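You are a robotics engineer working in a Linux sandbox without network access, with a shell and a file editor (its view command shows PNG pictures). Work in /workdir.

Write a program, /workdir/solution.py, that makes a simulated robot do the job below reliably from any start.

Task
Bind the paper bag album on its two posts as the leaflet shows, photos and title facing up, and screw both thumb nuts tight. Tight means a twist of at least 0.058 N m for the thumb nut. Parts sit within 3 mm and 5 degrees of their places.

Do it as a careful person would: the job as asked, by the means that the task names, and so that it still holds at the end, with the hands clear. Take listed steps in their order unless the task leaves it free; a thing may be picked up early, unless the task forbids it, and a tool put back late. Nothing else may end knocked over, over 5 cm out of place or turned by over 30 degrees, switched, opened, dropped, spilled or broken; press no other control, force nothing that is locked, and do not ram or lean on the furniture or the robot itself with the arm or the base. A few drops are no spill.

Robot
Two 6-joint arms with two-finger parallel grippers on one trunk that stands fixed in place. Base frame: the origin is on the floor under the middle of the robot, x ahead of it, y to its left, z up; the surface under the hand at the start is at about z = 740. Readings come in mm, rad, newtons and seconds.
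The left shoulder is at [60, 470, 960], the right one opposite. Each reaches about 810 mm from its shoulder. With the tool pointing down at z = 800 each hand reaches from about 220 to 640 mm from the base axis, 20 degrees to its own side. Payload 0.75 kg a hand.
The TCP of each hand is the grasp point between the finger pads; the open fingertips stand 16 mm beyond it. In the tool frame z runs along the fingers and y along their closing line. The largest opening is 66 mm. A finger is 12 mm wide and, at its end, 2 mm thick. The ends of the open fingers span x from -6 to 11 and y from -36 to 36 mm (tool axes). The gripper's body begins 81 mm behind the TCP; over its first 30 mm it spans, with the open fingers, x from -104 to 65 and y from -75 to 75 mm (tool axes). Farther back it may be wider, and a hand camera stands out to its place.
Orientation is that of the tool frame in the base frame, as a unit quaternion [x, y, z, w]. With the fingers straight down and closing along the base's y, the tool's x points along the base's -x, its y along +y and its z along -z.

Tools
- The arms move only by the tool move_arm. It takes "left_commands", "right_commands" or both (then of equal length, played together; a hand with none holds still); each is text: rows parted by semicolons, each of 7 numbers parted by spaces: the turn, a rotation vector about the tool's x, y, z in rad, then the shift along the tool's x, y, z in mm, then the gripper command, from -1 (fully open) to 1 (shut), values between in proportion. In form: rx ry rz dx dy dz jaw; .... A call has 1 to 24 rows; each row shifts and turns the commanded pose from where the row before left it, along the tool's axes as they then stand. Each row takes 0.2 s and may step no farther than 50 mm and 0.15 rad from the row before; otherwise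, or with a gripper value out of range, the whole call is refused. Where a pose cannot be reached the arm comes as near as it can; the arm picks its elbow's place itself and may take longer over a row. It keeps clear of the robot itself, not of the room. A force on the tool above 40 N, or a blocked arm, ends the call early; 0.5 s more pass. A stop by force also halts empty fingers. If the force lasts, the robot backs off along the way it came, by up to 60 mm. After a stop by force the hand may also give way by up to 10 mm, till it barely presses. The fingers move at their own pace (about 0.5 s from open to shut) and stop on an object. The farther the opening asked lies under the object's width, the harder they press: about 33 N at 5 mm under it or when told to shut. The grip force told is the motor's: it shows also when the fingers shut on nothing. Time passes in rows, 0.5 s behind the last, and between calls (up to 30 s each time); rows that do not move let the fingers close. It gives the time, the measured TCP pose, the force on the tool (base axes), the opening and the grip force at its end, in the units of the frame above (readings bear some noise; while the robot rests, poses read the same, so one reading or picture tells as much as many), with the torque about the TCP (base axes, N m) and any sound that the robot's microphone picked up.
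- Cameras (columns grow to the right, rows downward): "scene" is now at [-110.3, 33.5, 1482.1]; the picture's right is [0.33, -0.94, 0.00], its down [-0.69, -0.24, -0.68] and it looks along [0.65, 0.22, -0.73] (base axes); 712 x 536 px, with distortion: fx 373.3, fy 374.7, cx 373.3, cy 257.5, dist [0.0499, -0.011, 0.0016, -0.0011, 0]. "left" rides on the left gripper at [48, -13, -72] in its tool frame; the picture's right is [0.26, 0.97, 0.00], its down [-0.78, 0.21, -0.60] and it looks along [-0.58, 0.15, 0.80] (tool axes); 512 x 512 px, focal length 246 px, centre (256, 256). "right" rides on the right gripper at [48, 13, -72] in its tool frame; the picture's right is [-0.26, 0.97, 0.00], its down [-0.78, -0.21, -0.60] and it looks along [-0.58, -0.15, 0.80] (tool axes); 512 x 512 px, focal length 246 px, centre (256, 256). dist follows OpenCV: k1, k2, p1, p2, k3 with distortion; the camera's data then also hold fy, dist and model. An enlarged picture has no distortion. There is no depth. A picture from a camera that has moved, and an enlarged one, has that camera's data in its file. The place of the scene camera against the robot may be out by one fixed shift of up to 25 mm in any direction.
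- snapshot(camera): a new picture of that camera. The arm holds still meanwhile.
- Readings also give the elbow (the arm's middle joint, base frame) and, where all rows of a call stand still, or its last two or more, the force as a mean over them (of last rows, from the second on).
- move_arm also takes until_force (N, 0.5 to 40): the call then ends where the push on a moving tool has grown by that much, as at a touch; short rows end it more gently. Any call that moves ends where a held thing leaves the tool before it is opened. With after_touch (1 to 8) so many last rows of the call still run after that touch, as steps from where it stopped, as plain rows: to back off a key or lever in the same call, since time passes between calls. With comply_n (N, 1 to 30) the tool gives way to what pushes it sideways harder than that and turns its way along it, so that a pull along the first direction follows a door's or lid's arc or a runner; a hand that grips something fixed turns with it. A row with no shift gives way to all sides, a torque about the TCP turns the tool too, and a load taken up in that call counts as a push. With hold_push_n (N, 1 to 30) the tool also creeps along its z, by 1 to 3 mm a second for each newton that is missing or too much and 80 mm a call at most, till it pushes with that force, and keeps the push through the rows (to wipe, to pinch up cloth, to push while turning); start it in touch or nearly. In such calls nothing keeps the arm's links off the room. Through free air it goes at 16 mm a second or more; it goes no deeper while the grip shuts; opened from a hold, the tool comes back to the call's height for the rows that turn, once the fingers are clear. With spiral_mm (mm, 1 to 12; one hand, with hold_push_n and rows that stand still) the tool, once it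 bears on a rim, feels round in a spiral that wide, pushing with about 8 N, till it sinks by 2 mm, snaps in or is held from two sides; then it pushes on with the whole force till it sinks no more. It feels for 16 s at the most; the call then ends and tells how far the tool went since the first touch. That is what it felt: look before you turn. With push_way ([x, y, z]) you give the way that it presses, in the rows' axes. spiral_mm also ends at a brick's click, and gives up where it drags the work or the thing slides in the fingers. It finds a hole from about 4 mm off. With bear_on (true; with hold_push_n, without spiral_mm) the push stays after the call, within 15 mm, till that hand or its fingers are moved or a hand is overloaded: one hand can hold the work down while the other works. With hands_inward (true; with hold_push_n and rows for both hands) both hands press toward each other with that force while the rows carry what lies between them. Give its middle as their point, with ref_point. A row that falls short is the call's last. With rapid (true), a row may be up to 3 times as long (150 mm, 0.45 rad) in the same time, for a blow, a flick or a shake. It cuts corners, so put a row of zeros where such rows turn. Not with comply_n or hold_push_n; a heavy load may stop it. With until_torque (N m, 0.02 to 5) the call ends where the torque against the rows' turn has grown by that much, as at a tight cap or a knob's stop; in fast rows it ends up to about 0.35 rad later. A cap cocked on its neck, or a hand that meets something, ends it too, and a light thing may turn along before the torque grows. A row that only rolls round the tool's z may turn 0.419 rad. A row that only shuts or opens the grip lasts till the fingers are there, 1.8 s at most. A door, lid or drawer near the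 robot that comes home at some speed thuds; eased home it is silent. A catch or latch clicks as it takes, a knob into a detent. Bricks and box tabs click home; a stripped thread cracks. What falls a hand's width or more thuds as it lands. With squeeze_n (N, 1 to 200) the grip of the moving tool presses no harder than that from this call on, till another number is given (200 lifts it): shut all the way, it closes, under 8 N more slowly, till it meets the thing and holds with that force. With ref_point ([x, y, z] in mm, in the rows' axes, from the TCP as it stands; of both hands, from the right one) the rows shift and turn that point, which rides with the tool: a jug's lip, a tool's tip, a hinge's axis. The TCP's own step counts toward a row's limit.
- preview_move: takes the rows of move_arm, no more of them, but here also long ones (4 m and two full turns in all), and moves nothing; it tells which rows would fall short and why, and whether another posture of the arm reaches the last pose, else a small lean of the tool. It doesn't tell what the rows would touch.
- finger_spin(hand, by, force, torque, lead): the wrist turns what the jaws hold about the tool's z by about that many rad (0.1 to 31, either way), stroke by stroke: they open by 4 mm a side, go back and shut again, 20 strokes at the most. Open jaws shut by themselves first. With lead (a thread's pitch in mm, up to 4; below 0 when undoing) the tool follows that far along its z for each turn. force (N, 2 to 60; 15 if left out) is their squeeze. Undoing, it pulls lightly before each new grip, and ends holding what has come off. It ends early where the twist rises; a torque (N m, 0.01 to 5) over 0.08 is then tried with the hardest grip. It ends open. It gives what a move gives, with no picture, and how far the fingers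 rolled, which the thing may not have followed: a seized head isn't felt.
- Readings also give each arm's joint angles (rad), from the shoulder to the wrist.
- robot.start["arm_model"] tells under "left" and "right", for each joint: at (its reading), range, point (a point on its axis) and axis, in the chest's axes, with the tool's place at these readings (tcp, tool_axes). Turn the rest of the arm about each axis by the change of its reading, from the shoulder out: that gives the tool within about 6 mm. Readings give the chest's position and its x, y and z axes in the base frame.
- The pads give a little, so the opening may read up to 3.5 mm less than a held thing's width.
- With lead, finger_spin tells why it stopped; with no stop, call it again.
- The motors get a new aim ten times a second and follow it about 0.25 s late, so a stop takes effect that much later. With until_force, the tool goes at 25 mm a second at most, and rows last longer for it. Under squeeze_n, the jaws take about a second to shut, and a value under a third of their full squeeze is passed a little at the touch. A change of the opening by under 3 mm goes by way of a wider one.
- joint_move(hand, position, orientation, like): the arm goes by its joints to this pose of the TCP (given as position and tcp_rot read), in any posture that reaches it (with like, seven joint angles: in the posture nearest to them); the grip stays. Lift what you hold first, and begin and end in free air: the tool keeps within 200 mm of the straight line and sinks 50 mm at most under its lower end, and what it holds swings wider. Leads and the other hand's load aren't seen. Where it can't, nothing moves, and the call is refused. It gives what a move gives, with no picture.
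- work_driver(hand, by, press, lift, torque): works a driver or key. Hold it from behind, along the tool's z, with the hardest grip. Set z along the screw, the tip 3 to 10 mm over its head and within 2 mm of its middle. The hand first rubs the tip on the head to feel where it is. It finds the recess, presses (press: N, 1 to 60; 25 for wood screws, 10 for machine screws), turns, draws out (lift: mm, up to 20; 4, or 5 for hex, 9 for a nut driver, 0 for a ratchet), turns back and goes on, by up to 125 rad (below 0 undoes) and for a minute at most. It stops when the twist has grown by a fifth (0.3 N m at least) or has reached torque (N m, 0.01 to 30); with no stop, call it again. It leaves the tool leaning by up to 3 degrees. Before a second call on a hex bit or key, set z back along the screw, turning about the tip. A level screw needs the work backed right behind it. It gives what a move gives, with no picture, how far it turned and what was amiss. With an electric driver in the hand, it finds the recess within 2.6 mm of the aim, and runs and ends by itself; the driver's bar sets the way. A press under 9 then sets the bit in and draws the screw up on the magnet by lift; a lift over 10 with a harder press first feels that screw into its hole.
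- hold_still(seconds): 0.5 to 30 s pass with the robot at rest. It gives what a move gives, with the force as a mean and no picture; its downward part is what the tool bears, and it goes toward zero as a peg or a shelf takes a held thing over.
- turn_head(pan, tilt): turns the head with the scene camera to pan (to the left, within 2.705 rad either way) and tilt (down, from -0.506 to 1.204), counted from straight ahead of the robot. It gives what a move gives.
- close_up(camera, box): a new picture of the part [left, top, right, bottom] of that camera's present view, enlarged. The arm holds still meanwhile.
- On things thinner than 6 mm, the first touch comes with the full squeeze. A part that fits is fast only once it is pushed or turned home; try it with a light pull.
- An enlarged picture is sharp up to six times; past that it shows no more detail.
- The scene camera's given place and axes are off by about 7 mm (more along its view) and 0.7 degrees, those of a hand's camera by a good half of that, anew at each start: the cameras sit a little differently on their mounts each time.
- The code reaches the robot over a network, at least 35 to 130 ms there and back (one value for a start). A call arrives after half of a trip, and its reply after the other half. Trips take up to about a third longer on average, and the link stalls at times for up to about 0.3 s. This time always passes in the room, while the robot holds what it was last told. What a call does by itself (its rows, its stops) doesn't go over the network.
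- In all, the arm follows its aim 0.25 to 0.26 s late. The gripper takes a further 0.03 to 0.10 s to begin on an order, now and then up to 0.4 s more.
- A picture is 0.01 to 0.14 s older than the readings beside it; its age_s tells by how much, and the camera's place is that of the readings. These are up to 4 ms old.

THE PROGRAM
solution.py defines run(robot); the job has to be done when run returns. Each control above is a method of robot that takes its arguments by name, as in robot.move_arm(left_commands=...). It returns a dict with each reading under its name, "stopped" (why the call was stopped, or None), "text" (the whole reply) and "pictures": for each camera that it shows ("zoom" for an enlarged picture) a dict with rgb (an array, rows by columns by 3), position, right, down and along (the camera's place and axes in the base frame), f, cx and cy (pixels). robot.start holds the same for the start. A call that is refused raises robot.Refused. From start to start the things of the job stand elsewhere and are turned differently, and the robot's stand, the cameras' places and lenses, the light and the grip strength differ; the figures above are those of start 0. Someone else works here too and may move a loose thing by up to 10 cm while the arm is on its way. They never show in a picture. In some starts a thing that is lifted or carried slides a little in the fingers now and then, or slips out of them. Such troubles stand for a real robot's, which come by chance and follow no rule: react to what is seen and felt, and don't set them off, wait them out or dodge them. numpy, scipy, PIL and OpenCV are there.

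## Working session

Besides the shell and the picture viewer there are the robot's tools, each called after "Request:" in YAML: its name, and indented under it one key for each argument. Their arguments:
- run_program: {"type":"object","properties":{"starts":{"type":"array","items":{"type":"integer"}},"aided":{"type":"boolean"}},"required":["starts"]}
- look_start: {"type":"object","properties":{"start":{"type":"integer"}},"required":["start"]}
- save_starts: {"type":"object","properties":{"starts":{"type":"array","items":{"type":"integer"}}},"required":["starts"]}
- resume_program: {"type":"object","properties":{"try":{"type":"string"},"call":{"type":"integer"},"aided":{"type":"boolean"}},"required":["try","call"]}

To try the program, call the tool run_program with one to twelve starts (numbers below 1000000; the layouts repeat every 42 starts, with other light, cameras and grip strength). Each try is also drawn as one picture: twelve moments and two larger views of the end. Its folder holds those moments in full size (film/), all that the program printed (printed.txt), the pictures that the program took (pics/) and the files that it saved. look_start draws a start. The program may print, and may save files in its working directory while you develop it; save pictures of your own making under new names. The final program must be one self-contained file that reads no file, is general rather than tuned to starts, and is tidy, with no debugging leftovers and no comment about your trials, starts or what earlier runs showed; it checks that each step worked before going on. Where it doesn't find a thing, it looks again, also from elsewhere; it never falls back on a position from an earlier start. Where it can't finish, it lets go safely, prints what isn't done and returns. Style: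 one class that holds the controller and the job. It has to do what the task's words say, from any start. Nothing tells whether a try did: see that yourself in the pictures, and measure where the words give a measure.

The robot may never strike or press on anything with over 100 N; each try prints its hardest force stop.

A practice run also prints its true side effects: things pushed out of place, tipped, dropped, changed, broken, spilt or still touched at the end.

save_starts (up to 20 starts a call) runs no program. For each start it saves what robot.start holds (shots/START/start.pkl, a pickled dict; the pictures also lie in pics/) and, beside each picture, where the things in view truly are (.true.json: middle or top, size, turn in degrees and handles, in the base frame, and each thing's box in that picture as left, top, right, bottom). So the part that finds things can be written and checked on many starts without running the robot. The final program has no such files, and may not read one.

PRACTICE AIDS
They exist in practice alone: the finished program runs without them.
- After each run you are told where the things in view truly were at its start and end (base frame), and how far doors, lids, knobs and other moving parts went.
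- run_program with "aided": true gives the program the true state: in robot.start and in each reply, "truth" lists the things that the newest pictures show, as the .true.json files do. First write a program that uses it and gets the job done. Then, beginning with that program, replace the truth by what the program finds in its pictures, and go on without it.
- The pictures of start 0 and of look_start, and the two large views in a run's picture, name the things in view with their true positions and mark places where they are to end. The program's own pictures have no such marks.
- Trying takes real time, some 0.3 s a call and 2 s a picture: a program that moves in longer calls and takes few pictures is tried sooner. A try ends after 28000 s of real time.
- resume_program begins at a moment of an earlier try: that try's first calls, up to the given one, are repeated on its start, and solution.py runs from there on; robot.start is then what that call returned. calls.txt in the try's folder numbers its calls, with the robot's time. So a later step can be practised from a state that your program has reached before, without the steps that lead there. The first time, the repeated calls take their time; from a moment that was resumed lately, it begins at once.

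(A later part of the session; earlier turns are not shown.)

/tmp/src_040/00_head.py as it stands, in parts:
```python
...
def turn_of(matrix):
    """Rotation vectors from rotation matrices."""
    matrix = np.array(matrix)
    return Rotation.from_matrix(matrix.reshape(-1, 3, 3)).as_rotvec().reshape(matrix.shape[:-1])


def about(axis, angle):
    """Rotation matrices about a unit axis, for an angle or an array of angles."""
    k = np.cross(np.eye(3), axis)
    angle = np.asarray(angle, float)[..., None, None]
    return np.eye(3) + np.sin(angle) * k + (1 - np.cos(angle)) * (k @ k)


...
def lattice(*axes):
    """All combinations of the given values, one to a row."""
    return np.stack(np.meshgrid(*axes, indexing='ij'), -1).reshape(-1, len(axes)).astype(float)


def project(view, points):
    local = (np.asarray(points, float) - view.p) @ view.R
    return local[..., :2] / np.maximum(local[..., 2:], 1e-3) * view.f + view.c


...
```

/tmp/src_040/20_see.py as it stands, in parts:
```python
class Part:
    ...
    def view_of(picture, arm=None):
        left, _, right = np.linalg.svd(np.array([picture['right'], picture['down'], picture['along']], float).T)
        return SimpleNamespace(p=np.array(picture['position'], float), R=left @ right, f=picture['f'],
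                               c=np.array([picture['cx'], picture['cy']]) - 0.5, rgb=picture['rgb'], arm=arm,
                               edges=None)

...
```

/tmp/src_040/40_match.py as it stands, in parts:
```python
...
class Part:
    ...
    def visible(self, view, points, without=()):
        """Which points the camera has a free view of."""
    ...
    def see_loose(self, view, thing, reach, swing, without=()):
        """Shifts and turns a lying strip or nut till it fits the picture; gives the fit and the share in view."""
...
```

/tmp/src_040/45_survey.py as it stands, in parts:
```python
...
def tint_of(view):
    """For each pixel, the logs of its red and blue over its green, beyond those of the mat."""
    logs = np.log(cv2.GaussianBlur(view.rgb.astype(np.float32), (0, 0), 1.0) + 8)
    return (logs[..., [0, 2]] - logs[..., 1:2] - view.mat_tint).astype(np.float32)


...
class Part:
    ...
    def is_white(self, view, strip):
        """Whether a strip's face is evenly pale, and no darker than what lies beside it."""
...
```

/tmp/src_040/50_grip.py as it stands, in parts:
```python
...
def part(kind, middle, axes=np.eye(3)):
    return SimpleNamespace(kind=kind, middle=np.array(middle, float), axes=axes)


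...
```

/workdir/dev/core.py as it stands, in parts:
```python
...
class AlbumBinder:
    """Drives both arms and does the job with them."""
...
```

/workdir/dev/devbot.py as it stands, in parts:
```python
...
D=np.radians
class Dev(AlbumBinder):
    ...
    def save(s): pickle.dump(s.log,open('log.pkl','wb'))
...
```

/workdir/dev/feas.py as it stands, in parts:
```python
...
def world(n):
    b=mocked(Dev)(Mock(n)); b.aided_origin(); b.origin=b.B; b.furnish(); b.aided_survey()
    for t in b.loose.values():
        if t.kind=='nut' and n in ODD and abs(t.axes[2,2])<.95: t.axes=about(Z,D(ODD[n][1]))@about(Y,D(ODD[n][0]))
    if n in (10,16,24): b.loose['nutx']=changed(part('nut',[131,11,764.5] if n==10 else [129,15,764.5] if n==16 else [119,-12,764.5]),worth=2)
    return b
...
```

Request:
run_program:
  starts: [500,502,504,505,507,509,510,524,526,528,531,536]

```text
start 500: the program ran to its end; ended at 1254 s after 647 calls; force stops 0; side effects: none; picture: runs/040_start500/film.png
truly, at the start (base frame, mm): paper bag page middle [471.0, -155.0, 819.0], turned -180.0 degrees; spacer strip middle [347.0, 15.0, 760.0], turned -148.0 degrees; paper bag page middle [297.0, -155.0, 819.0], turned -180.0 degrees; spacer strip middle [557.0, 366.0, 760.0], turned -19.0 degrees; paper bag page middle [413.0, -155.0, 819.0], turned -180.0 degrees; spacer strip middle [354.0, 339.0, 760.0], turned -142.0 degrees; paper bag page middle [355.0, -155.0, 819.0], turned -180.0 degrees; spacer strip middle [424.0, 415.0, 760.0], turned -90.0 degrees; floral front cover middle [532.0, -155.0, 822.0], turned -23.0 degrees; thumb nut middle [381.0, -72.0, 765.0], turned -127.0 degrees; thumb nut middle [312.0, 166.0, 765.0], turned 24.0 degrees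; post-bound back cover middle [455.0, 80.0, 826.0], turned -90.0 degrees; binding project board middle [415.0, 80.0, 774.0], turned -90.0 degrees; album binding leaflet middle [711.0, 190.0, 873.0], turned -93.0 degrees
truly, at the end (base frame, mm): paper bag page middle [456.0, 79.0, 810.0], turned -90.0 degrees; paper bag page middle [457.0, 80.0, 818.0], turned -90.0 degrees; spacer strip middle [457.0, 131.0, 820.0], turned -90.0 degrees; paper bag page middle [457.0, 79.0, 826.0], turned -90.0 degrees; spacer strip middle [457.0, 131.0, 812.0], turned 90.0 degrees; paper bag page middle [456.0, 80.0, 834.0], turned -90.0 degrees; spacer strip middle [456.0, 132.0, 828.0], turned 90.0 degrees; floral front cover middle [456.0, 79.0, 840.0], turned -91.0 degrees; thumb nut middle [421.0, 131.0, 848.0], turned -68.0 degrees; thumb nut middle [491.0, 131.0, 848.0], turned 93.0 degrees; cloth middle [624.0, 583.0, 746.0], its own corners [[486.0, 685.0, 743.0], [485.0, 478.0, 745.0], [775.0, 503.0, 741.0], [762.0, 641.0, 741.0]], 59% lying open

start 502: the program ran to its end; ended at 1464 s after 730 calls; force stops 0; side effects: none; picture: runs/040_start502/film.png
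truly, at the start (base frame, mm): paper bag page middle [571.0, -305.0, 819.0], turned -180.0 degrees; spacer strip middle [437.0, 251.0, 760.0], turned 83.0 degrees; paper bag page middle [397.0, -305.0, 819.0], turned -180.0 degrees; spacer strip middle [657.0, 95.0, 760.0], turned 21.0 degrees; paper bag page middle [513.0, -305.0, 819.0], turned -180.0 degrees; spacer strip middle [570.0, 189.0, 770.0], turned -90.0 degrees; paper bag page middle [455.0, -305.0, 819.0], turned -180.0 degrees; spacer strip middle [387.0, -8.0, 760.0], turned 137.0 degrees; floral front cover middle [632.0, -305.0, 822.0], turned -19.0 degrees; thumb nut middle [327.0, -163.0, 747.0], turned -144.0 degrees; thumb nut middle [570.0, 17.0, 765.0], turned -32.0 degrees; post-bound back cover middle [555.0, -70.0, 826.0], turned -90.0 degrees; binding project board middle [515.0, -70.0, 774.0], turned -90.0 degrees
truly, at the end (base frame, mm): paper bag page middle [555.0, -70.0, 810.0], turned -90.0 degrees; spacer strip middle [555.0, -18.0, 828.0], turned 90.0 degrees; paper bag page middle [555.0, -70.0, 818.0], turned -90.0 degrees; paper bag page middle [555.0, -70.0, 826.0], turned -90.0 degrees; spacer strip middle [555.0, -19.0, 812.0], turned -90.0 degrees; paper bag page middle [555.0, -70.0, 834.0], turned -90.0 degrees; spacer strip middle [555.0, -18.0, 820.0], turned -90.0 degrees; floral front cover middle [555.0, -69.0, 840.0], turned -90.0 degrees; thumb nut middle [520.0, -18.0, 848.0], turned -1.0 degrees; thumb nut middle [590.0, -18.0, 848.0], turned 79.0 degrees

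start 504: the program ran to its end; ended at 1227 s after 634 calls; force stops 0; side effects: none; picture: runs/040_start504/film.png
truly, at the start (base frame, mm): paper bag page middle [521.0, -55.0, 819.0], turned -180.0 degrees; spacer strip middle [541.0, 306.0, 760.0], turned -132.0 degrees; paper bag page middle [347.0, -55.0, 819.0], turned -180.0 degrees; spacer strip middle [349.0, 260.0, 760.0], turned -75.0 degrees; paper bag page middle [463.0, -55.0, 819.0], turned -180.0 degrees; spacer strip middle [400.0, 401.0, 760.0], turned -74.0 degrees; paper bag page middle [405.0, -55.0, 819.0], turned -180.0 degrees; spacer strip middle [520.0, 486.0, 770.0], turned -90.0 degrees; floral front cover middle [582.0, -55.0, 822.0], turned -22.0 degrees; thumb nut middle [527.0, 52.0, 765.0], turned -136.0 degrees; thumb nut middle [388.0, 97.0, 765.0], turned 17.0 degrees; post-bound back cover middle [505.0, 180.0, 826.0], turned -90.0 degrees; binding project board middle [465.0, 180.0, 774.0], turned -90.0 degrees
truly, at the end (base frame, mm): paper bag page middle [507.0, 180.0, 810.0], turned -90.0 degrees; paper bag page middle [506.0, 180.0, 818.0], turned -90.0 degrees; spacer strip middle [506.0, 232.0, 812.0], turned 90.0 degrees; paper bag page middle [507.0, 180.0, 826.0], turned -90.0 degrees; spacer strip middle [506.0, 232.0, 820.0], turned 89.0 degrees; paper bag page middle [506.0, 180.0, 834.0], turned -90.0 degrees; spacer strip middle [507.0, 232.0, 828.0], turned 90.0 degrees; floral front cover middle [507.0, 180.0, 840.0], turned -90.0 degrees; thumb nut middle [471.0, 232.0, 848.0], turned -107.0 degrees; thumb nut middle [541.0, 231.0, 848.0], turned 60.0 degrees; post-bound back cover middle [506.0, 180.0, 826.0], turned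 -90.0 degrees

start 505: the program ran to its end; ended at 1195 s after 618 calls; force stops 0; side effects: none; picture: runs/040_start505/film.png
truly, at the start (base frame, mm): paper bag page middle [521.0, -55.0, 819.0], turned -180.0 degrees; spacer strip middle [451.0, 310.0, 760.0], turned -144.0 degrees; paper bag page middle [347.0, -55.0, 819.0], turned -180.0 degrees; spacer strip middle [354.0, 183.0, 760.0], turned -95.0 degrees; paper bag page middle [463.0, -55.0, 819.0], turned -180.0 degrees; spacer strip middle [338.0, 349.0, 760.0], turned 31.0 degrees; paper bag page middle [405.0, -55.0, 819.0], turned -180.0 degrees; spacer strip middle [409.0, 473.0, 760.0], turned -37.0 degrees; floral front cover middle [582.0, -55.0, 822.0], turned -25.0 degrees; thumb nut middle [395.0, 64.0, 765.0], turned 133.0 degrees; thumb nut middle [426.0, 137.0, 765.0], turned -111.0 degrees; post-bound back cover middle [505.0, 180.0, 826.0], turned -90.0 degrees; binding project board middle [465.0, 180.0, 774.0], turned -90.0 degrees
truly, at the end (base frame, mm): paper bag page middle [507.0, 179.0, 810.0], turned -90.0 degrees; paper bag page middle [507.0, 180.0, 818.0], turned -90.0 degrees; spacer strip middle [507.0, 231.0, 812.0], turned 90.0 degrees; paper bag page middle [507.0, 180.0, 826.0], turned -90.0 degrees; spacer strip middle [506.0, 232.0, 820.0], turned -90.0 degrees; paper bag page middle [506.0, 180.0, 834.0], turned -90.0 degrees; spacer strip middle [507.0, 232.0, 828.0], turned 90.0 degrees; floral front cover middle [507.0, 181.0, 840.0], turned -90.0 degrees; thumb nut middle [541.0, 232.0, 848.0], turned -107.0 degrees; thumb nut middle [471.0, 232.0, 848.0], turned -110.0 degrees; post-bound back cover middle [506.0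, 180.0, 826.0], turned -90.0 degrees

start 507: the program ran to its end; ended at 1454 s after 705 calls; force stops 0; side effects: none; picture: runs/040_start507/film.png
truly, at the start (base frame, mm): paper bag page middle [521.0, -55.0, 819.0], turned -180.0 degrees; spacer strip middle [339.0, 325.0, 760.0], turned 40.0 degrees; paper bag page middle [347.0, -55.0, 819.0], turned -180.0 degrees; spacer strip middle [370.0, 145.0, 760.0], turned -10.0 degrees; paper bag page middle [463.0, -55.0, 819.0], turned -180.0 degrees; spacer strip middle [360.0, 432.0, 760.0], turned -68.0 degrees; paper bag page middle [405.0, -55.0, 819.0], turned -180.0 degrees; spacer strip middle [461.0, 284.0, 760.0], turned 120.0 degrees; floral front cover middle [582.0, -55.0, 822.0], turned -19.0 degrees; thumb nut middle [664.0, 139.0, 747.0], turned 20.0 degrees; thumb nut middle [622.0, 293.0, 765.0], turned -141.0 degrees; post-bound back cover middle [505.0, 180.0, 826.0], turned -90.0 degrees; binding project board middle [465.0, 180.0, 774.0], turned -90.0 degrees
truly, at the end (base frame, mm): paper bag page middle [506.0, 180.0, 810.0], turned -90.0 degrees; spacer strip middle [506.0, 231.0, 820.0], turned -90.0 degrees; paper bag page middle [507.0, 180.0, 818.0], turned -90.0 degrees; spacer strip middle [506.0, 232.0, 812.0], turned 90.0 degrees; paper bag page middle [506.0, 180.0, 826.0], turned -90.0 degrees; spacer strip middle [506.0, 232.0, 828.0], turned 90.0 degrees; paper bag page middle [506.0, 180.0, 834.0], turned -90.0 degrees; floral front cover middle [506.0, 180.0, 840.0], turned -91.0 degrees; thumb nut middle [471.0, 231.0, 848.0], turned 85.0 degrees; thumb nut middle [541.0, 231.0, 848.0], turned -42.0 degrees; post-bound back cover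 middle [506.0, 179.0, 826.0], turned -90.0 degrees

start 509: the program ran to its end; ended at 1644 s after 755 calls; force stops 0; side effects: none; picture: runs/040_start509/film.png
truly, at the start (base frame, mm): paper bag page middle [571.0, -255.0, 819.0], turned -180.0 degrees; spacer strip middle [426.0, 288.0, 760.0], turned 76.0 degrees; paper bag page middle [397.0, -255.0, 819.0], turned -180.0 degrees; spacer strip middle [463.0, 15.0, 760.0], turned -15.0 degrees; paper bag page middle [513.0, -255.0, 819.0], turned -180.0 degrees; spacer strip middle [421.0, 106.0, 760.0], turned -95.0 degrees; paper bag page middle [455.0, -255.0, 819.0], turned -180.0 degrees; spacer strip middle [570.0, 286.0, 770.0], turned -90.0 degrees; floral front cover middle [632.0, -255.0, 822.0], turned -17.0 degrees; thumb nut middle [636.0, 336.0, 750.0], turned 10.0 degrees; thumb nut middle [649.0, 205.0, 765.0], turned 120.0 degrees; post-bound back cover middle [555.0, -20.0, 826.0], turned -90.0 degrees; binding project board middle [515.0, -20.0, 774.0], turned -90.0 degrees
truly, at the end (base frame, mm): paper bag page middle [556.0, -21.0, 810.0], turned -90.0 degrees; spacer strip middle [556.0, 31.0, 820.0], turned -91.0 degrees; paper bag page middle [557.0, -21.0, 818.0], turned -90.0 degrees; paper bag page middle [555.0, -21.0, 826.0], turned -91.0 degrees; spacer strip middle [556.0, 31.0, 812.0], turned -92.0 degrees; paper bag page middle [555.0, -21.0, 834.0], turned -91.0 degrees; spacer strip middle [556.0, 31.0, 828.0], turned -91.0 degrees; floral front cover middle [557.0, -20.0, 840.0], turned -90.0 degrees; thumb nut middle [521.0, 31.0, 848.0], turned 50.0 degrees; thumb nut middle [591.0, 31.0, 848.0], turned -90.0 degrees

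start 510: the program ran to its end; ended at 1332 s after 715 calls; force stops 0; side effects: none; picture: runs/040_start510/film.png
truly, at the start (base frame, mm): paper bag page middle [571.0, -205.0, 819.0], turned -180.0 degrees; spacer strip middle [634.0, -86.0, 760.0], turned 131.0 degrees; paper bag page middle [397.0, -205.0, 819.0], turned -180.0 degrees; spacer strip middle [442.0, 327.0, 760.0], turned -33.0 degrees; paper bag page middle [513.0, -205.0, 819.0], turned -180.0 degrees; spacer strip middle [627.0, 167.0, 760.0], turned -87.0 degrees; paper bag page middle [455.0, -205.0, 819.0], turned -180.0 degrees; spacer strip middle [570.0, 336.0, 770.0], turned -90.0 degrees; floral front cover middle [632.0, -205.0, 822.0], turned -19.0 degrees; thumb nut middle [389.0, 244.0, 765.0], turned -2.0 degrees; thumb nut middle [525.0, 158.0, 765.0], turned -19.0 degrees; post-bound back cover middle [555.0, 30.0, 826.0], turned -90.0 degrees; binding project board middle [515.0, 30.0, 774.0], turned -90.0 degrees
truly, at the end (base frame, mm): paper bag page middle [555.0, 30.0, 810.0], turned -91.0 degrees; paper bag page middle [556.0, 30.0, 818.0], turned -90.0 degrees; spacer strip middle [556.0, 82.0, 812.0], turned -91.0 degrees; paper bag page middle [554.0, 30.0, 826.0], turned -91.0 degrees; spacer strip middle [556.0, 82.0, 820.0], turned -90.0 degrees; paper bag page middle [554.0, 30.0, 834.0], turned -91.0 degrees; spacer strip middle [556.0, 82.0, 828.0], turned -91.0 degrees; floral front cover middle [554.0, 30.0, 840.0], turned -91.0 degrees; thumb nut middle [591.0, 81.0, 848.0], turned -38.0 degrees; thumb nut middle [521.0, 82.0, 848.0], turned -178.0 degrees

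start 524: the program ran to its end; ended at 1459 s after 798 calls; force stops 0; side effects: none; picture: runs/040_start524/film.png
truly, at the start (base frame, mm): paper bag page middle [521.0, -255.0, 819.0], turned -180.0 degrees; spacer strip middle [399.0, -114.0, 760.0], turned 97.0 degrees; paper bag page middle [347.0, -255.0, 819.0], turned -180.0 degrees; spacer strip middle [620.0, -61.0, 760.0], turned 3.0 degrees; paper bag page middle [463.0, -255.0, 819.0], turned -180.0 degrees; spacer strip middle [351.0, 222.0, 760.0], turned -109.0 degrees; paper bag page middle [405.0, -255.0, 819.0], turned -180.0 degrees; spacer strip middle [366.0, 303.0, 760.0], turned -108.0 degrees; floral front cover middle [582.0, -255.0, 822.0], turned -20.0 degrees; thumb nut middle [587.0, 118.0, 765.0], turned -146.0 degrees; thumb nut middle [343.0, 76.0, 765.0], turned 112.0 degrees; post-bound back cover middle [505.0, -20.0, 826.0], turned -90.0 degrees; binding project board middle [465.0, -20.0, 774.0], turned -90.0 degrees
truly, at the end (base frame, mm): paper bag page middle [472.0, -31.0, 810.0], turned -96.0 degrees; spacer strip middle [477.0, 21.0, 828.0], turned 85.0 degrees; paper bag page middle [473.0, -31.0, 818.0], turned -95.0 degrees; spacer strip middle [477.0, 21.0, 836.0], turned -97.0 degrees; paper bag page middle [473.0, -31.0, 826.0], turned -95.0 degrees; spacer strip middle [478.0, 20.0, 812.0], turned 85.0 degrees; paper bag page middle [471.0, -30.0, 834.0], turned -96.0 degrees; spacer strip middle [478.0, 20.0, 820.0], turned 85.0 degrees; floral front cover middle [472.0, -30.0, 840.0], turned -94.0 degrees; thumb nut middle [442.0, 24.0, 848.0], turned -176.0 degrees; thumb nut middle [512.0, 18.0, 848.0], turned 96.0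 degrees; cloth middle [674.0, 483.0, 746.0], its own corners [[536.0, 585.0, 743.0], [535.0, 378.0, 745.0], [825.0, 403.0, 741.0], [812.0, 541.0, 741.0]], 59% lying open

start 526: the program ran to its end; ended at 1504 s after 786 calls; force stops 0; side effects: none; picture: runs/040_start526/film.png
truly, at the start (base frame, mm): paper bag page middle [571.0, -205.0, 819.0], turned -180.0 degrees; spacer strip middle [603.0, -96.0, 760.0], turned -101.0 degrees; paper bag page middle [397.0, -205.0, 819.0], turned -180.0 degrees; spacer strip middle [438.0, -43.0, 760.0], turned -18.0 degrees; paper bag page middle [513.0, -205.0, 819.0], turned -180.0 degrees; spacer strip middle [400.0, 323.0, 760.0], turned -80.0 degrees; paper bag page middle [455.0, -205.0, 819.0], turned -180.0 degrees; spacer strip middle [384.0, 77.0, 760.0], turned 45.0 degrees; floral front cover middle [632.0, -205.0, 822.0], turned -22.0 degrees; thumb nut middle [574.0, 424.0, 748.0], turned -175.0 degrees; thumb nut middle [474.0, 224.0, 765.0], turned 33.0 degrees; post-bound back cover middle [555.0, 30.0, 826.0], turned -90.0 degrees; binding project board middle [515.0, 30.0, 774.0], turned -90.0 degrees
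truly, at the end (base frame, mm): paper bag page middle [556.0, 30.0, 810.0], turned -90.0 degrees; paper bag page middle [556.0, 30.0, 818.0], turned -90.0 degrees; spacer strip middle [556.0, 82.0, 828.0], turned 90.0 degrees; paper bag page middle [556.0, 30.0, 826.0], turned -90.0 degrees; spacer strip middle [556.0, 82.0, 812.0], turned 90.0 degrees; paper bag page middle [555.0, 30.0, 834.0], turned -90.0 degrees; spacer strip middle [556.0, 82.0, 820.0], turned 90.0 degrees; floral front cover middle [555.0, 31.0, 840.0], turned -90.0 degrees; thumb nut middle [521.0, 82.0, 848.0], turned 1.0 degrees; thumb nut middle [591.0, 82.0, 848.0], turned 17.0 degrees

start 528: the program ran to its end; ended at 1451 s after 714 calls; force stops 0; side effects: none; picture: runs/040_start528/film.png
truly, at the start (base frame, mm): paper bag page middle [521.0, -155.0, 819.0], turned -180.0 degrees; spacer strip middle [532.0, 348.0, 760.0], turned -7.0 degrees; paper bag page middle [347.0, -155.0, 819.0], turned -180.0 degrees; spacer strip middle [600.0, 353.0, 760.0], turned -178.0 degrees; paper bag page middle [463.0, -155.0, 819.0], turned -180.0 degrees; spacer strip middle [381.0, 199.0, 760.0], turned -61.0 degrees; paper bag page middle [405.0, -155.0, 819.0], turned -180.0 degrees; spacer strip middle [337.0, 344.0, 760.0], turned -27.0 degrees; floral front cover middle [582.0, -155.0, 822.0], turned -18.0 degrees; thumb nut middle [480.0, 191.0, 765.0], turned -1.0 degrees; post-bound back cover middle [505.0, 80.0, 826.0], turned -90.0 degrees; binding project board middle [465.0, 80.0, 774.0], turned -90.0 degrees
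truly, at the end (base frame, mm): paper bag page middle [473.0, 87.0, 810.0], turned -85.0 degrees; spacer strip middle [468.0, 137.0, 820.0], turned -85.0 degrees; paper bag page middle [474.0, 87.0, 818.0], turned -84.0 degrees; spacer strip middle [468.0, 138.0, 828.0], turned 95.0 degrees; paper bag page middle [472.0, 86.0, 826.0], turned -85.0 degrees; spacer strip middle [469.0, 138.0, 812.0], turned -85.0 degrees; paper bag page middle [472.0, 86.0, 834.0], turned -85.0 degrees; floral front cover middle [472.0, 86.0, 840.0], turned -85.0 degrees; thumb nut middle [503.0, 141.0, 848.0], turned -94.0 degrees; thumb nut middle [433.0, 135.0, 848.0], turned -157.0 degrees

start 531: the program ran to its end; ended at 984 s after 610 calls; force stops 0; side effects: none; picture: runs/040_start531/film.png
truly, at the start (base frame, mm): paper bag page middle [521.0, -155.0, 819.0], turned -180.0 degrees; spacer strip middle [441.0, 342.0, 760.0], turned 176.0 degrees; paper bag page middle [347.0, -155.0, 819.0], turned -180.0 degrees; spacer strip middle [610.0, -20.0, 760.0], turned -9.0 degrees; paper bag page middle [463.0, -155.0, 819.0], turned -180.0 degrees; spacer strip middle [518.0, 269.0, 760.0], turned 147.0 degrees; paper bag page middle [405.0, -155.0, 819.0], turned -180.0 degrees; spacer strip middle [337.0, 333.0, 760.0], turned -46.0 degrees; floral front cover middle [582.0, -155.0, 822.0], turned -22.0 degrees; thumb nut middle [344.0, 71.0, 765.0], turned 111.0 degrees; thumb nut middle [446.0, 167.0, 765.0], turned 67.0 degrees; post-bound back cover middle [505.0, 80.0, 826.0], turned -90.0 degrees; binding project board middle [465.0, 80.0, 774.0], turned -90.0 degrees
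truly, at the end (base frame, mm): paper bag page middle [473.0, 67.0, 810.0], turned -95.0 degrees; paper bag page middle [474.0, 68.0, 818.0], turned -95.0 degrees; spacer strip middle [571.0, -39.0, 760.0], turned -13.0 degrees; paper bag page middle [472.0, 68.0, 826.0], turned -96.0 degrees; paper bag page middle [472.0, 68.0, 834.0], turned -96.0 degrees; spacer strip middle [479.0, 120.0, 828.0], turned 85.0 degrees; floral front cover middle [531.0, -172.0, 822.0], turned 176.0 degrees; thumb nut middle [312.0, 72.0, 765.0], turned 106.0 degrees; thumb nut middle [422.0, 159.0, 765.0], turned 62.0 degrees
Not done: spacer strip 4, the front cover, the far nut, the near nut (no strip could be taken).

start 536: the program ran to its end; ended at 1395 s after 691 calls; force stops 0; side effects: none; picture: runs/040_start536/film.png
truly, at the start (base frame, mm): paper bag page middle [571.0, -255.0, 819.0], turned -180.0 degrees; spacer strip middle [671.0, 255.0, 760.0], turned 175.0 degrees; paper bag page middle [397.0, -255.0, 819.0], turned -180.0 degrees; spacer strip middle [487.0, 266.0, 760.0], turned 170.0 degrees; paper bag page middle [513.0, -255.0, 819.0], turned -180.0 degrees; spacer strip middle [382.0, 100.0, 760.0], turned -4.0 degrees; paper bag page middle [455.0, -255.0, 819.0], turned -180.0 degrees; spacer strip middle [407.0, 7.0, 760.0], turned -92.0 degrees; floral front cover middle [632.0, -255.0, 822.0], turned -22.0 degrees; thumb nut middle [555.0, 347.0, 747.0], turned -74.0 degrees; thumb nut middle [433.0, -44.0, 765.0], turned -119.0 degrees; post-bound back cover middle [555.0, -20.0, 826.0], turned -90.0 degrees; binding project board middle [515.0, -20.0, 774.0], turned -90.0 degrees
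truly, at the end (base frame, mm): paper bag page middle [555.0, -20.0, 810.0], turned -90.0 degrees; paper bag page middle [556.0, -19.0, 818.0], turned -91.0 degrees; spacer strip middle [556.0, 32.0, 820.0], turned -90.0 degrees; paper bag page middle [555.0, -20.0, 826.0], turned -91.0 degrees; spacer strip middle [556.0, 32.0, 812.0], turned 90.0 degrees; paper bag page middle [556.0, -19.0, 834.0], turned -90.0 degrees; spacer strip middle [557.0, 33.0, 828.0], turned -90.0 degrees; floral front cover middle [555.0, -19.0, 840.0], turned -90.0 degrees; thumb nut middle [591.0, 32.0, 848.0], turned 131.0 degrees; thumb nut middle [521.0, 32.0, 848.0], turned -90.0 degrees
```

```bash
cd /workdir; head -3 runs/040_start531/calls.txt | cut -c1-250; grep -n "squeeze_n" runs/040_start531/calls.txt | cut -c1-110 | tail -32; ls runs/040_start531/pics | tail -42 | grep png | tr '\n' ' '
```

```text
1 0.8 s joint_move
2 1.7 s joint_move
3 5.1 s move_arm
630_zoom.png 632_zoom.png 633_zoom.png 634_zoom.png 637_right.png 638_zoom.png 640_zoom.png 641_zoom.png 642_zoom.png 645_right.png 646_zoom.png 648_zoom.png 649_zoom.png 650_zoom.png 653_right.png 654_zoom.png 657_zoom.png 658_zoom.png 659_zoom.png 662_right.png 663_zoom.png 
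```

```bash
cd /workdir; sed -n '270,330p' runs/040_start531/calls.txt | awk '{printf "%s:%s:%s ",$1,$2,$4}'; echo; tail -40 runs/040_start531/calls.txt | awk '{printf "%s:%s:%s ",$1,$2,$4}'; echo; ls runs/040_start531/pics | grep png | wc -l; python3 - <<'EOF'
from PIL import Image,ImageDraw
import glob
fs=sorted(glob.glob('runs/040_start531/pics/*_right.png'))[-9:]
zs=[f.replace('%s_right'%f.split('/')[-1][:3],'%03d_zoom'%(int(f.split('/')[-1][:3])+1)) for f in fs]
m=Image.new('RGB',(1500,600))
for i,(a,b) in enumerate(list(zip(fs,zs))[-5:]):
    for j,f in enumerate((a,b)):
        try: im=Image.open(f).convert('RGB'); im.thumbnail((300,300)); ImageDraw.Draw(im).text((2,2),f.split('/')[-1]); m.paste(im,(300*i,300*j))
        except Exception as e: print(e)
m.save('/tmp/m.png')
EOF
```

```text
270:420.8:move_arm 271:420.9:snapshot 272:425.4:move_arm 273:425.5:close_up 274:425.8:close_up 275:426.1:close_up 276:428.6:move_arm 277:433.3:move_arm 278:433.4:snapshot 279:433.6:close_up 280:438.7:move_arm 281:438.8:close_up 282:439.2:close_up 283:439.6:close_up 284:442.2:move_arm 285:446.9:move_arm 286:447.0:snapshot 287:447.1:close_up 288:452.1:move_arm 289:452.2:close_up 290:452.6:close_up 291:452.9:close_up 292:455.1:move_arm 293:459.8:move_arm 294:459.9:snapshot 295:460.0:close_up 296:465.1:move_arm 297:465.2:close_up 298:465.5:close_up 299:465.8:close_up 300:468.0:move_arm 301:472.6:move_arm 302:472.7:snapshot 303:472.9:close_up 304:477.9:move_arm 305:478.0:close_up 306:478.3:close_up 307:478.6:close_up 308:481.1:move_arm 309:485.8:move_arm 310:486.0:snapshot 311:486.2:close_up 312:491.2:move_arm 313:491.3:close_up 314:491.7:close_up 315:492.0:close_up 316:494.3:move_arm 317:499.1:move_arm 318:499.2:snapshot 319:499.4:close_up 320:504.4:move_arm 321:504.5:close_up 322:504.9:close_up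 323:505.3:close_up 324:507.9:move_arm 325:513.2:move_arm 326:513.3:snapshot 327:513.5:close_up 328:515.8:move_arm 329:516.7:joint_move 330:521.1:move_arm 
571:916.3:close_up 572:916.7:close_up 573:918.8:move_arm 574:923.5:move_arm 575:923.6:snapshot 576:923.8:close_up 577:929.0:move_arm 578:929.1:close_up 579:929.5:close_up 580:929.9:close_up 581:932.1:move_arm 582:936.8:move_arm 583:936.9:snapshot 584:937.1:close_up 585:942.3:move_arm 586:942.4:close_up 587:942.8:close_up 588:943.2:close_up 589:945.7:move_arm 590:950.4:move_arm 591:950.5:snapshot 592:950.7:close_up 593:955.9:move_arm 594:956.0:close_up 595:956.4:close_up 596:956.8:close_up 597:959.0:move_arm 598:963.8:move_arm 599:963.9:snapshot 600:964.0:close_up 601:969.3:move_arm 602:969.4:close_up 603:969.7:close_up 604:970.1:close_up 605:972.6:move_arm 606:977.4:move_arm 607:977.5:snapshot 608:977.6:close_up 609:980.0:move_arm 610:984.4:move_arm 
299
```

View /tmp/m.png

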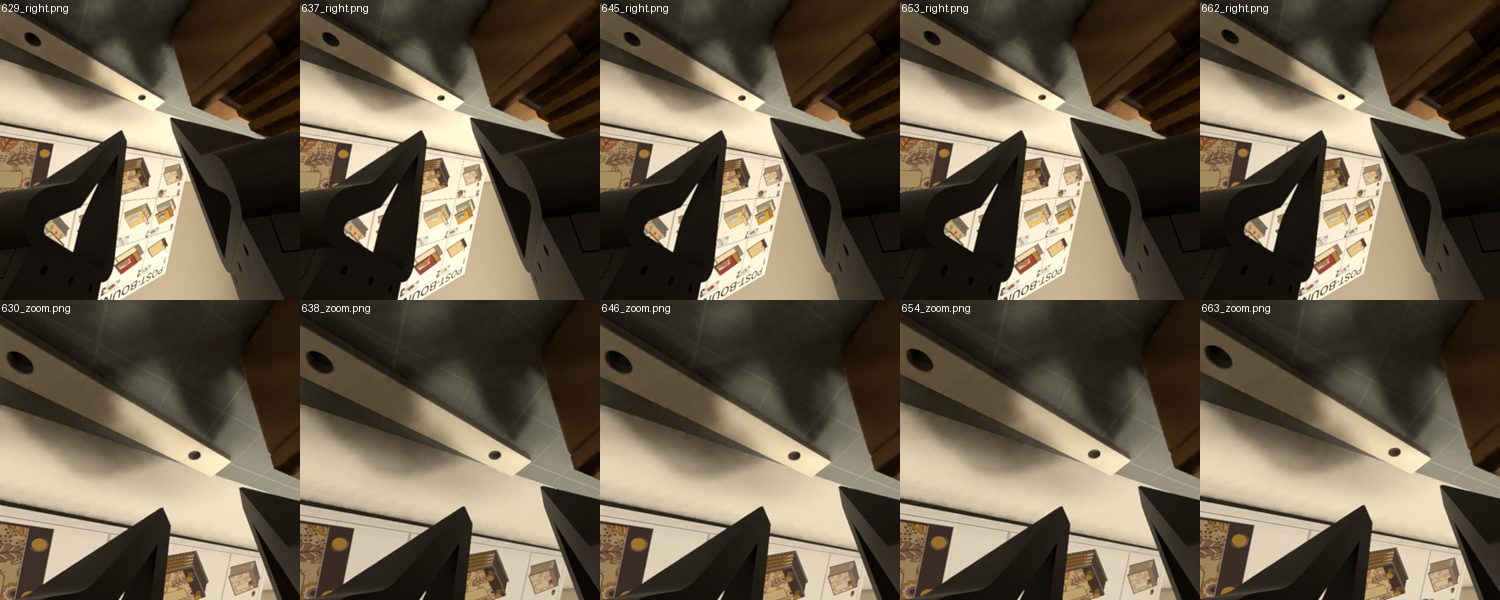

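```bash
cd /workdir; cat src/40_match.py | sed -n '1,211p' | grep -n "def " ; sed -n '/def see_loose/,/^$/p' src/40_match.py; sed -n '/def view_of/,/^$/p;/def look(/,/^$/p;/def zoom/,/^$/p;/def eye/,/^$/p;/def locate/,/^$/p' src/20_see.py; cat runs/040_start531/pics/663_zoom.json; echo; grep -B3 "NOT THERE" runs/03[5-9]_*/out.txt | grep "loose fit" | cut -c6-130
```

```text
8:def ring(middle, radius, axes=np.eye(3), count=24):
15:def stroke(start, end, count):
20:def rectangle(x, y, z, spacing):
26:def holes(thing):
33:    def edges(view, blur=1.2):
44:    def match(self, view, outline, reach):
56:    def sightings(self, view, outline, middle, reach, count=6):
71:    def post_outline(view, tip, length):
81:    def see_posts(self, view, reach=3.0):
93:    def see_holes(self, view, thing, pivot, spread, reach):
98:        def moved(change):
103:        def slopes(change):
123:    def spine_fit(self, view, thing):
125:        def best(gaps):
136:    def outline_of(view, thing):
151:    def visible(self, view, points, without=()):
160:    def support(self, view, points, tangents):
169:    def see_loose(self, view, thing, reach, swing, without=()):
189:    def fingertips(arm, state):
194:    def see_fingers(self, arm, views):
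    def see_loose(self, view, thing, reach, swing, without=()):
        """Shifts and turns a lying strip or nut till it fits the picture; gives the fit and the share in view."""
        grain = norm(thing.middle - view.p) / view.f
        for step in (max(reach / 14, grain), grain / 3):
            outline = self.outline_of(view, thing)
            seen = self.visible(view, outline[:, 0], without)
            if seen.sum() < 10:
                return thing, 0.0, 0.0
            shifts = np.linspace(-reach, reach, 2 * int(reach / step) + 3)
            swings = np.linspace(-swing, swing, 2 * int(swing * 40 / step) + 1) * (swing * 40 >= step)
            moves = lattice(shifts, shifts, swings)
            turned = about(Z, moves[:, 2]).transpose(0, 2, 1)
            points = (outline[seen, 0] - thing.middle) @ turned + (thing.middle + moves * [1, 1, 0])[:, None]
            fit = self.support(view, points, outline[seen, 1] @ turned).mean(1)
            best = (fit * (1 - 0.03 * norm(moves[:, :2]) / reach)).argmax()
            thing = changed(thing, middle=thing.middle + moves[best] * [1, 1, 0], axes=turned[best].T @ thing.axes)
            reach, swing = 1.5 * step, min(swing, 1.5 * step / 40)
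        return thing, fit[best], seen.mean()

    def view_of(picture, arm=None):
        left, _, right = np.linalg.svd(np.array([picture['right'], picture['down'], picture['along']], float).T)
        return SimpleNamespace(p=np.array(picture['position'], float), R=left @ right, f=picture['f'],
                               c=np.array([picture['cx'], picture['cy']]) - 0.5, rgb=picture['rgb'], arm=arm,
                               edges=None)

    def eye(self, arm):
        """The hand's camera as it stands."""
        p, R = self.camera_pose(arm)
        return changed(arm.camera, p=p, R=R)

    def look(self, arm):
        """A picture of the hand's camera, with the arm's model corrected by the grid in it."""
        view = self.view_of(self.call('snapshot', camera=arm.name)['pictures'][arm.name], arm.name)
        view.p, view.R = self.camera_pose(arm)
        view.fixed = self.fix_arm(arm, view)
        view.p, view.R = self.camera_pose(arm)
        view.mat_tint = arm.camera.mat_tint
        return view

    def zoom(self, arm, points, margin):
        """An enlarged picture of these points, with so many mm round them."""
        whole = self.eye(arm)
        p, R = whole.p, whole.R
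        pixels = project(whole, points).reshape(-1, 2)
        half = np.ptp(pixels, axis=0).max() / 2 + margin * whole.f / ((np.asarray(points) - p) @ R[:, 2]).min()
        half = np.clip(half, 43, 255)
        middle = np.clip((pixels.min(0) + pixels.max(0)) / 2, half, 512 - half)
        box = np.round(np.r_[middle - half, middle + half]).astype(int).tolist()
        view = self.view_of(self.call('close_up', camera=arm.name, box=box)['pictures']['zoom'], arm.name)
        return changed(view, p=p, R=R, mat_tint=arm.camera.mat_tint)

    def locate(self, view, angle, height):
        """The camera's pose as the grid shows it, but for whole squares; None if the grid isn't seen."""
        layers = self.mat_layers(view)
        marks = layers and self.grid_marks(view, layers, 30 if angle > 0.03 else 5, 12)
        if marks is None:
            return None
        pixels, axis, clear = marks
        some = np.sort(np.argsort(-clear, kind='stable')[:len(clear) * 3 // 4])[::max(1, len(clear) // 260)]
        turns = lattice(*[np.linspace(-angle, angle, 2 * int(angle / 0.023) + 3)] * 3)
        turns = turn(turns[norm(turns) <= 1.3 * angle])
        ways = np.einsum('rij,nj->rni', turns, rays(view, pixels[some]))
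        spans = -ways[:, np.arange(len(some)), axis[some]] / np.minimum(ways[..., 2], -1e-3)
        above = view.p[2] - MAT
        heights = above + np.linspace(-height, height, 2 * int(height / above / 0.015) + 3)
        phase = (2 * np.pi / PITCH * heights).astype(np.float32)[:, None, None] * spans.astype(np.float32)
        votes = (np.eye(2)[axis[some]] * clear[some, None]).astype(np.float32)
        waves = np.cos(phase) @ votes + 1j * (np.sin(phase) @ votes)
        fits = []
        for rank in np.argsort(-abs(waves).sum(-1).ravel())[:4]:
            i, j = np.unravel_index(rank, waves.shape[:2])
            shift = (GRID - np.angle(waves[i, j]) * PITCH / 2 / np.pi - view.p[:2] + PITCH / 2) % PITCH - PITCH / 2
            guess = changed(view, p=np.r_[view.p[:2] + shift, MAT + heights[i]], R=turns[j] @ view.R)
            fits.append(self.fit_grid(guess, marks, (3, 2, 2, 1.5, 1, 0.7), guess, (10, 0.1)))
        best = max(fits, key=lambda fit: fit.score)
        best.p[:2] -= np.round((best.p - view.p)[:2] / PITCH) * PITCH
        marks = self.grid_marks(best, layers, -2, 16)
        if marks is None:
            return None
        best = self.fit_grid(best, marks, (1, 0.7, 0.5, 0.4, 0.4), best, (10, 0.1))
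        best.mat = layers[1]
        return best if best.score > 10 and best.share > 0.55 else None
{"position": [504.0, -54.6, 846.5], "right": [-0.4895, 0.8594, 0.1477], "down": [0.3915, 0.0653, 0.9179], "along": [0.7791, 0.5071, -0.3685], "f": 387.8, "cx": 356.0, "cy": 403.3, "age_s": 0.033}
035_start127/out.txt-233   loose fit 0.09 share 0.86 [-11.14 132.17 760.  ] moved [2.91 1.82 0.  ] -2.6
035_start128/out.txt-293   loose fit 0.13 share 1.00 [-73.78  -8.72 764.5 ] moved [-2.4  -1.68  0.  ] 0.0
035_start158/out.txt-181   loose fit 0.21 share 1.00 [-28.57 287.62 760.  ] moved [-0.67  1.67  0.  ] -0.6
038_start276/out.txt-93   loose fit 0.66 share 0.33 [118.52 -12.13 764.5 ] moved [-0.94 -0.17  0.  ] 0.0
038_start276/out.txt-130   loose fit 0.64 share 0.31 [118.78 -12.46 764.5 ] moved [ 0.14 -0.43  0.  ] 0.0
038_start61/out.txt-257   loose fit 0.24 share 0.97 [158.03 102.73 760.  ] moved [ 5.08 -0.67  0.  ] 3.8
039_start402/out.txt-147   loose fit 0.06 share 0.62 [127.3  -11.09 764.5 ] moved [2.3  2.22 0.  ] 0.0
039_start447/out.txt-323   loose fit 0.12 share 1.00 [-110.44  -86.97  760.  ] moved [-4.24 -1.33  0.  ] 1.6
```

```bash
cd /workdir; cat > /tmp/t33.py <<'EOF'
import sys,json; sys.path.insert(0,'/workdir/dev')
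from feas import *
b=world(27); b.things={}; b.loose={}; b.say=lambda *a:0
def load(n):
    d=json.load(open('/workdir/runs/040_start531/pics/%s.json'%n)); d['rgb']=np.array(Image.open('/workdir/runs/040_start531/pics/%s.png'%n).convert('RGB')); return b.view_of(d,'right')
for n in ('663_zoom','630_zoom'):
    v=load(n); h,w=v.rgb.shape[:2]; v.mat_tint=np.zeros(2); T=tint_of(v)
    px=lambda u,vv:T[int(vv*h/300),int(u*w/300)]
    print('mat lit',px(255,150),'mat shade',px(140,60),px(60,20),'strip lit',px(210,158),'strip shade',px(60,80),px(110,108),px(150,128))
    t,fit,share=b.see_loose(v,part('strip',[571,-39,760],about(Z,D(77))),12,.15); print(t.middle,np.degrees(turn_of(t.axes))[2],fit,share)
    for z in (-6,-3,3,6):
        t,fit,share=b.see_loose(v,part('strip',[571,-39,760+z],about(Z,D(77))),14,.15); print(' ',z,round(fit,2),round(share,2))
EOF
python3 /tmp/t33.py; sed -n '/def fix_arm/,/^$/p;/def mat_layers/,/^$/p' src/20_see.py
```

```text
mat lit [ 0.03 -0.15] mat shade [ 0.08 -0.19] [ 0.08 -0.21] strip lit [ 0.07 -0.17] strip shade [ 0.16 -0.29] [ 0.15 -0.28] [ 0.1  -0.19]
[571. -39. 760.] 77.0 1 1
  -6 1 1
  -3 1 1
  3 1 1
  6 1 1
mat lit [ 0.03 -0.14] mat shade [ 0.06 -0.2 ] [ 0.07 -0.23] strip lit [ 0.07 -0.17] strip shade [ 0.16 -0.28] [ 0.14 -0.26] [ 0.1  -0.19]
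[571. -39. 760.] 77.0 1 1
  -6 1 1
  -3 1 1
  3 1 1
  6 1 1
    def fix_arm(self, arm, view):
        """Corrects the arm's model by where the grid shows its camera to be."""
        q, doubt = self.joints(arm), arm.doubt.copy()
        doubt[NEARBY, NEARBY] += np.eye(6)
        places, frames = self.camera_pose(arm, q, arm.state + NUDGES)
        slope = np.hstack([places[1:] - places[0], turn_of(frames[1:] @ frames[0].T)]).T / 1e-3
        spread = np.sqrt(np.diag(slope @ doubt @ slope.T))
        found = self.locate(view, min(3 * spread[3:].max() + 0.005, 0.14), min(3 * spread[2] + 1, 25))
        if found is None or spread[:2].max() > 3.5 and not self.count_squares(found) and spread[:2].max() > 5:
            return False
        noise = np.linalg.inv(found.weight + 1e-6 * np.eye(6)) * 2 + np.diag([0.15 ** 2] * 3 + [0.0006 ** 2] * 3)
        before, looks = vars(arm).copy(), arm.looks.copy()
        if len(looks) > 15:
            del looks[np.argmin([norm(look.q - q) for look in looks])]
        for _ in range(1 + (found.score > 30 and found.share > 0.75)):
            arm.looks = looks + [SimpleNamespace(q=q, p=found.p, R=found.R, noise=noise)]
            self.fit_arm(arm)
            if arm.misfit < before['misfit'] + 60:
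                if found.score > arm.best_score:
                    arm.camera.mat_tint, arm.best_score = found.mat_tint, found.score
                return True
            # A clear look that fits none of the others shows that the board has been shifted.
            vars(arm).update(before)
            swing = about(Z, turn_of(found.R @ view.R.T)[2])
            looks = [changed(look, p=np.r_[found.p[:2], view.p[2]] + swing @ (look.p - view.p), R=swing @ look.R) for look in looks]
        return False

    def mat_layers(view):
        """The picture's log brightness, and where it shows the bare mat."""
        soft = cv2.GaussianBlur(view.rgb.astype(np.float32), (0, 0), 2.0)
        logs = np.log(soft + 8)
        tint = logs[..., [0, 2]] - logs[..., 1:2]
        spots = lattice(np.arange(-160, 161, 5), np.arange(-170, 341, 5), [MAT])
        spots = spots[in_view(view, spots) & (abs(spots[:, :2] - [40, 0]) > [75, 80]).any(1)]
        u, v = np.round(project(view, spots)).astype(int).T
        likely = (soft[v, u, 1] > 45) & (tint[v, u, 0] < 0.3) & (tint[v, u, 1] > -0.55)
        if likely.sum() < 12:
            return None
        tints = tint[v[likely], u[likely]]
        tints = tints[::max(1, len(tints) // 400)]
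        alike = (abs(tints[:, None] - tints) < [0.02, 0.035]).all(-1)
        view.mat_tint = tints[alike[alike.sum(1).argmax()]].mean(0)
        grey = np.log(view.rgb.astype(np.float32).mean(-1) + 12)
        smooth, square = cv2.GaussianBlur(grey, (0, 0), 1.2), np.ones((7, 7), np.uint8)
        mat = (abs(tint - view.mat_tint) < [0.065, 0.1]).all(-1) & (soft[..., 1] > 30)
        mat &= cv2.dilate(smooth, square) - cv2.erode(smooth, square) < 0.25
        mat[:2] = mat[-2:] = mat[:, :2] = mat[:, -2:] = False
        return grey, cv2.erode(mat.astype(np.uint8), square[:3, :3])
```

```bash
cd /workdir; sed -i 's/b.see_loose(v/AlbumBinder.see_loose(b,v/g' /tmp/t33.py; cat >> /tmp/t33.py <<'EOF'
        v.mat_tint=np.array([.03,-.15]); strip=t
        points = strip.middle + lattice(np.delete(np.arange(-49, 50, 7), [2, 12]), [-12, -4, 4, 12], [2]) @ strip.axes.T
        seen = b.visible(v, points, []).reshape(-1, 4)[:, 1:3].all(1)
        pixels = project(v, points).reshape(-1, 4, 2).astype(np.float32)
        grey = np.log(cv2.remap(v.rgb, pixels, None, cv2.INTER_LINEAR).mean(-1) + 12)[seen]
        print('     ',AlbumBinder.is_white(b,v,t),seen.sum(),(grey[:, 1:3].min(1) - grey[:, [0, 3]].min(1)))
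    break
EOF
python3 /tmp/t33.py
```

```text
mat lit [ 0.03 -0.15] mat shade [ 0.08 -0.19] [ 0.08 -0.21] strip lit [ 0.07 -0.17] strip shade [ 0.16 -0.29] [ 0.15 -0.28] [ 0.1  -0.19]
[573.92 -38.91 760.  ] 75.5361243146383 0.7936519229522588 0.3108108108108108Traceback (most recent call last):
  File "/tmp/t33.py", line 12, in <module>
    t,fit,share=AlbumBinder.see_loose(b,v,part('strip',[571,-39,760+z],about(Z,D(77))),14,.15); print(' ',z,round(fit,2),round(share,2))
                ~~~~~~~~~~~~~~~~~~~~~^^^^^^^^^^^^^^^^^^^^^^^^^^^^^^^^^^^^^^^^^^^^^^^^^^^^^^^^^
  File "/workdir/dev/core.py", line 1080, in see_loose
    fit = self.support(view, points, outline[seen, 1] @ turned).mean(1)
          ~~~~~~~~~~~~^^^^^^^^^^^^^^^^^^^^^^^^^^^^^^^^^^^^^^^^^
  File "/workdir/dev/core.py", line 1063, in support
    edges = cv2.remap(self.edges(view), pixels.reshape(-1, pixels.shape[-2], 2).astype(np.float32), None,
            ~~~~~~~~~^^^^^^^^^^^^^^^^^^^^^^^^^^^^^^^^^^^^^^^^^^^^^^^^^^^^^^^^^^^^^^^^^^^^^^^^^^^^^^^^^^^^
                      cv2.INTER_LINEAR).reshape(pixels.shape)
                      ^^^^^^^^^^^^^^^^^
cv2.error: OpenCV(4.12.0) /io/opencv/modules/imgproc/src/imgwarp.cpp:1713: error: (-215:Assertion failed) dst.cols < SHRT_MAX && dst.rows < SHRT_MAX && src.cols < SHRT_MAX && src.rows < SHRT_MAX in function 'remap'
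```

```bash
cd /workdir; sed -i 's/,14,.15)/,9,.1)/' /tmp/t33.py; python3 /tmp/t33.py 2>&1 | tail -9 | cut -c1-200
```

```text
[573.92 -38.91 760.  ] 75.5361243146383 0.7936519229522588 0.3108108108108108
  -6 0.5 0.32
      False 3 [0.94 0.86 0.93]
  -3 0.67 0.31
      False 3 [1.02 0.88 1.03]
  3 0.73 0.28
      False 2 [0.88 0.82]
  6 0.54 0.27
      False 2 [0.92 0.75]
```

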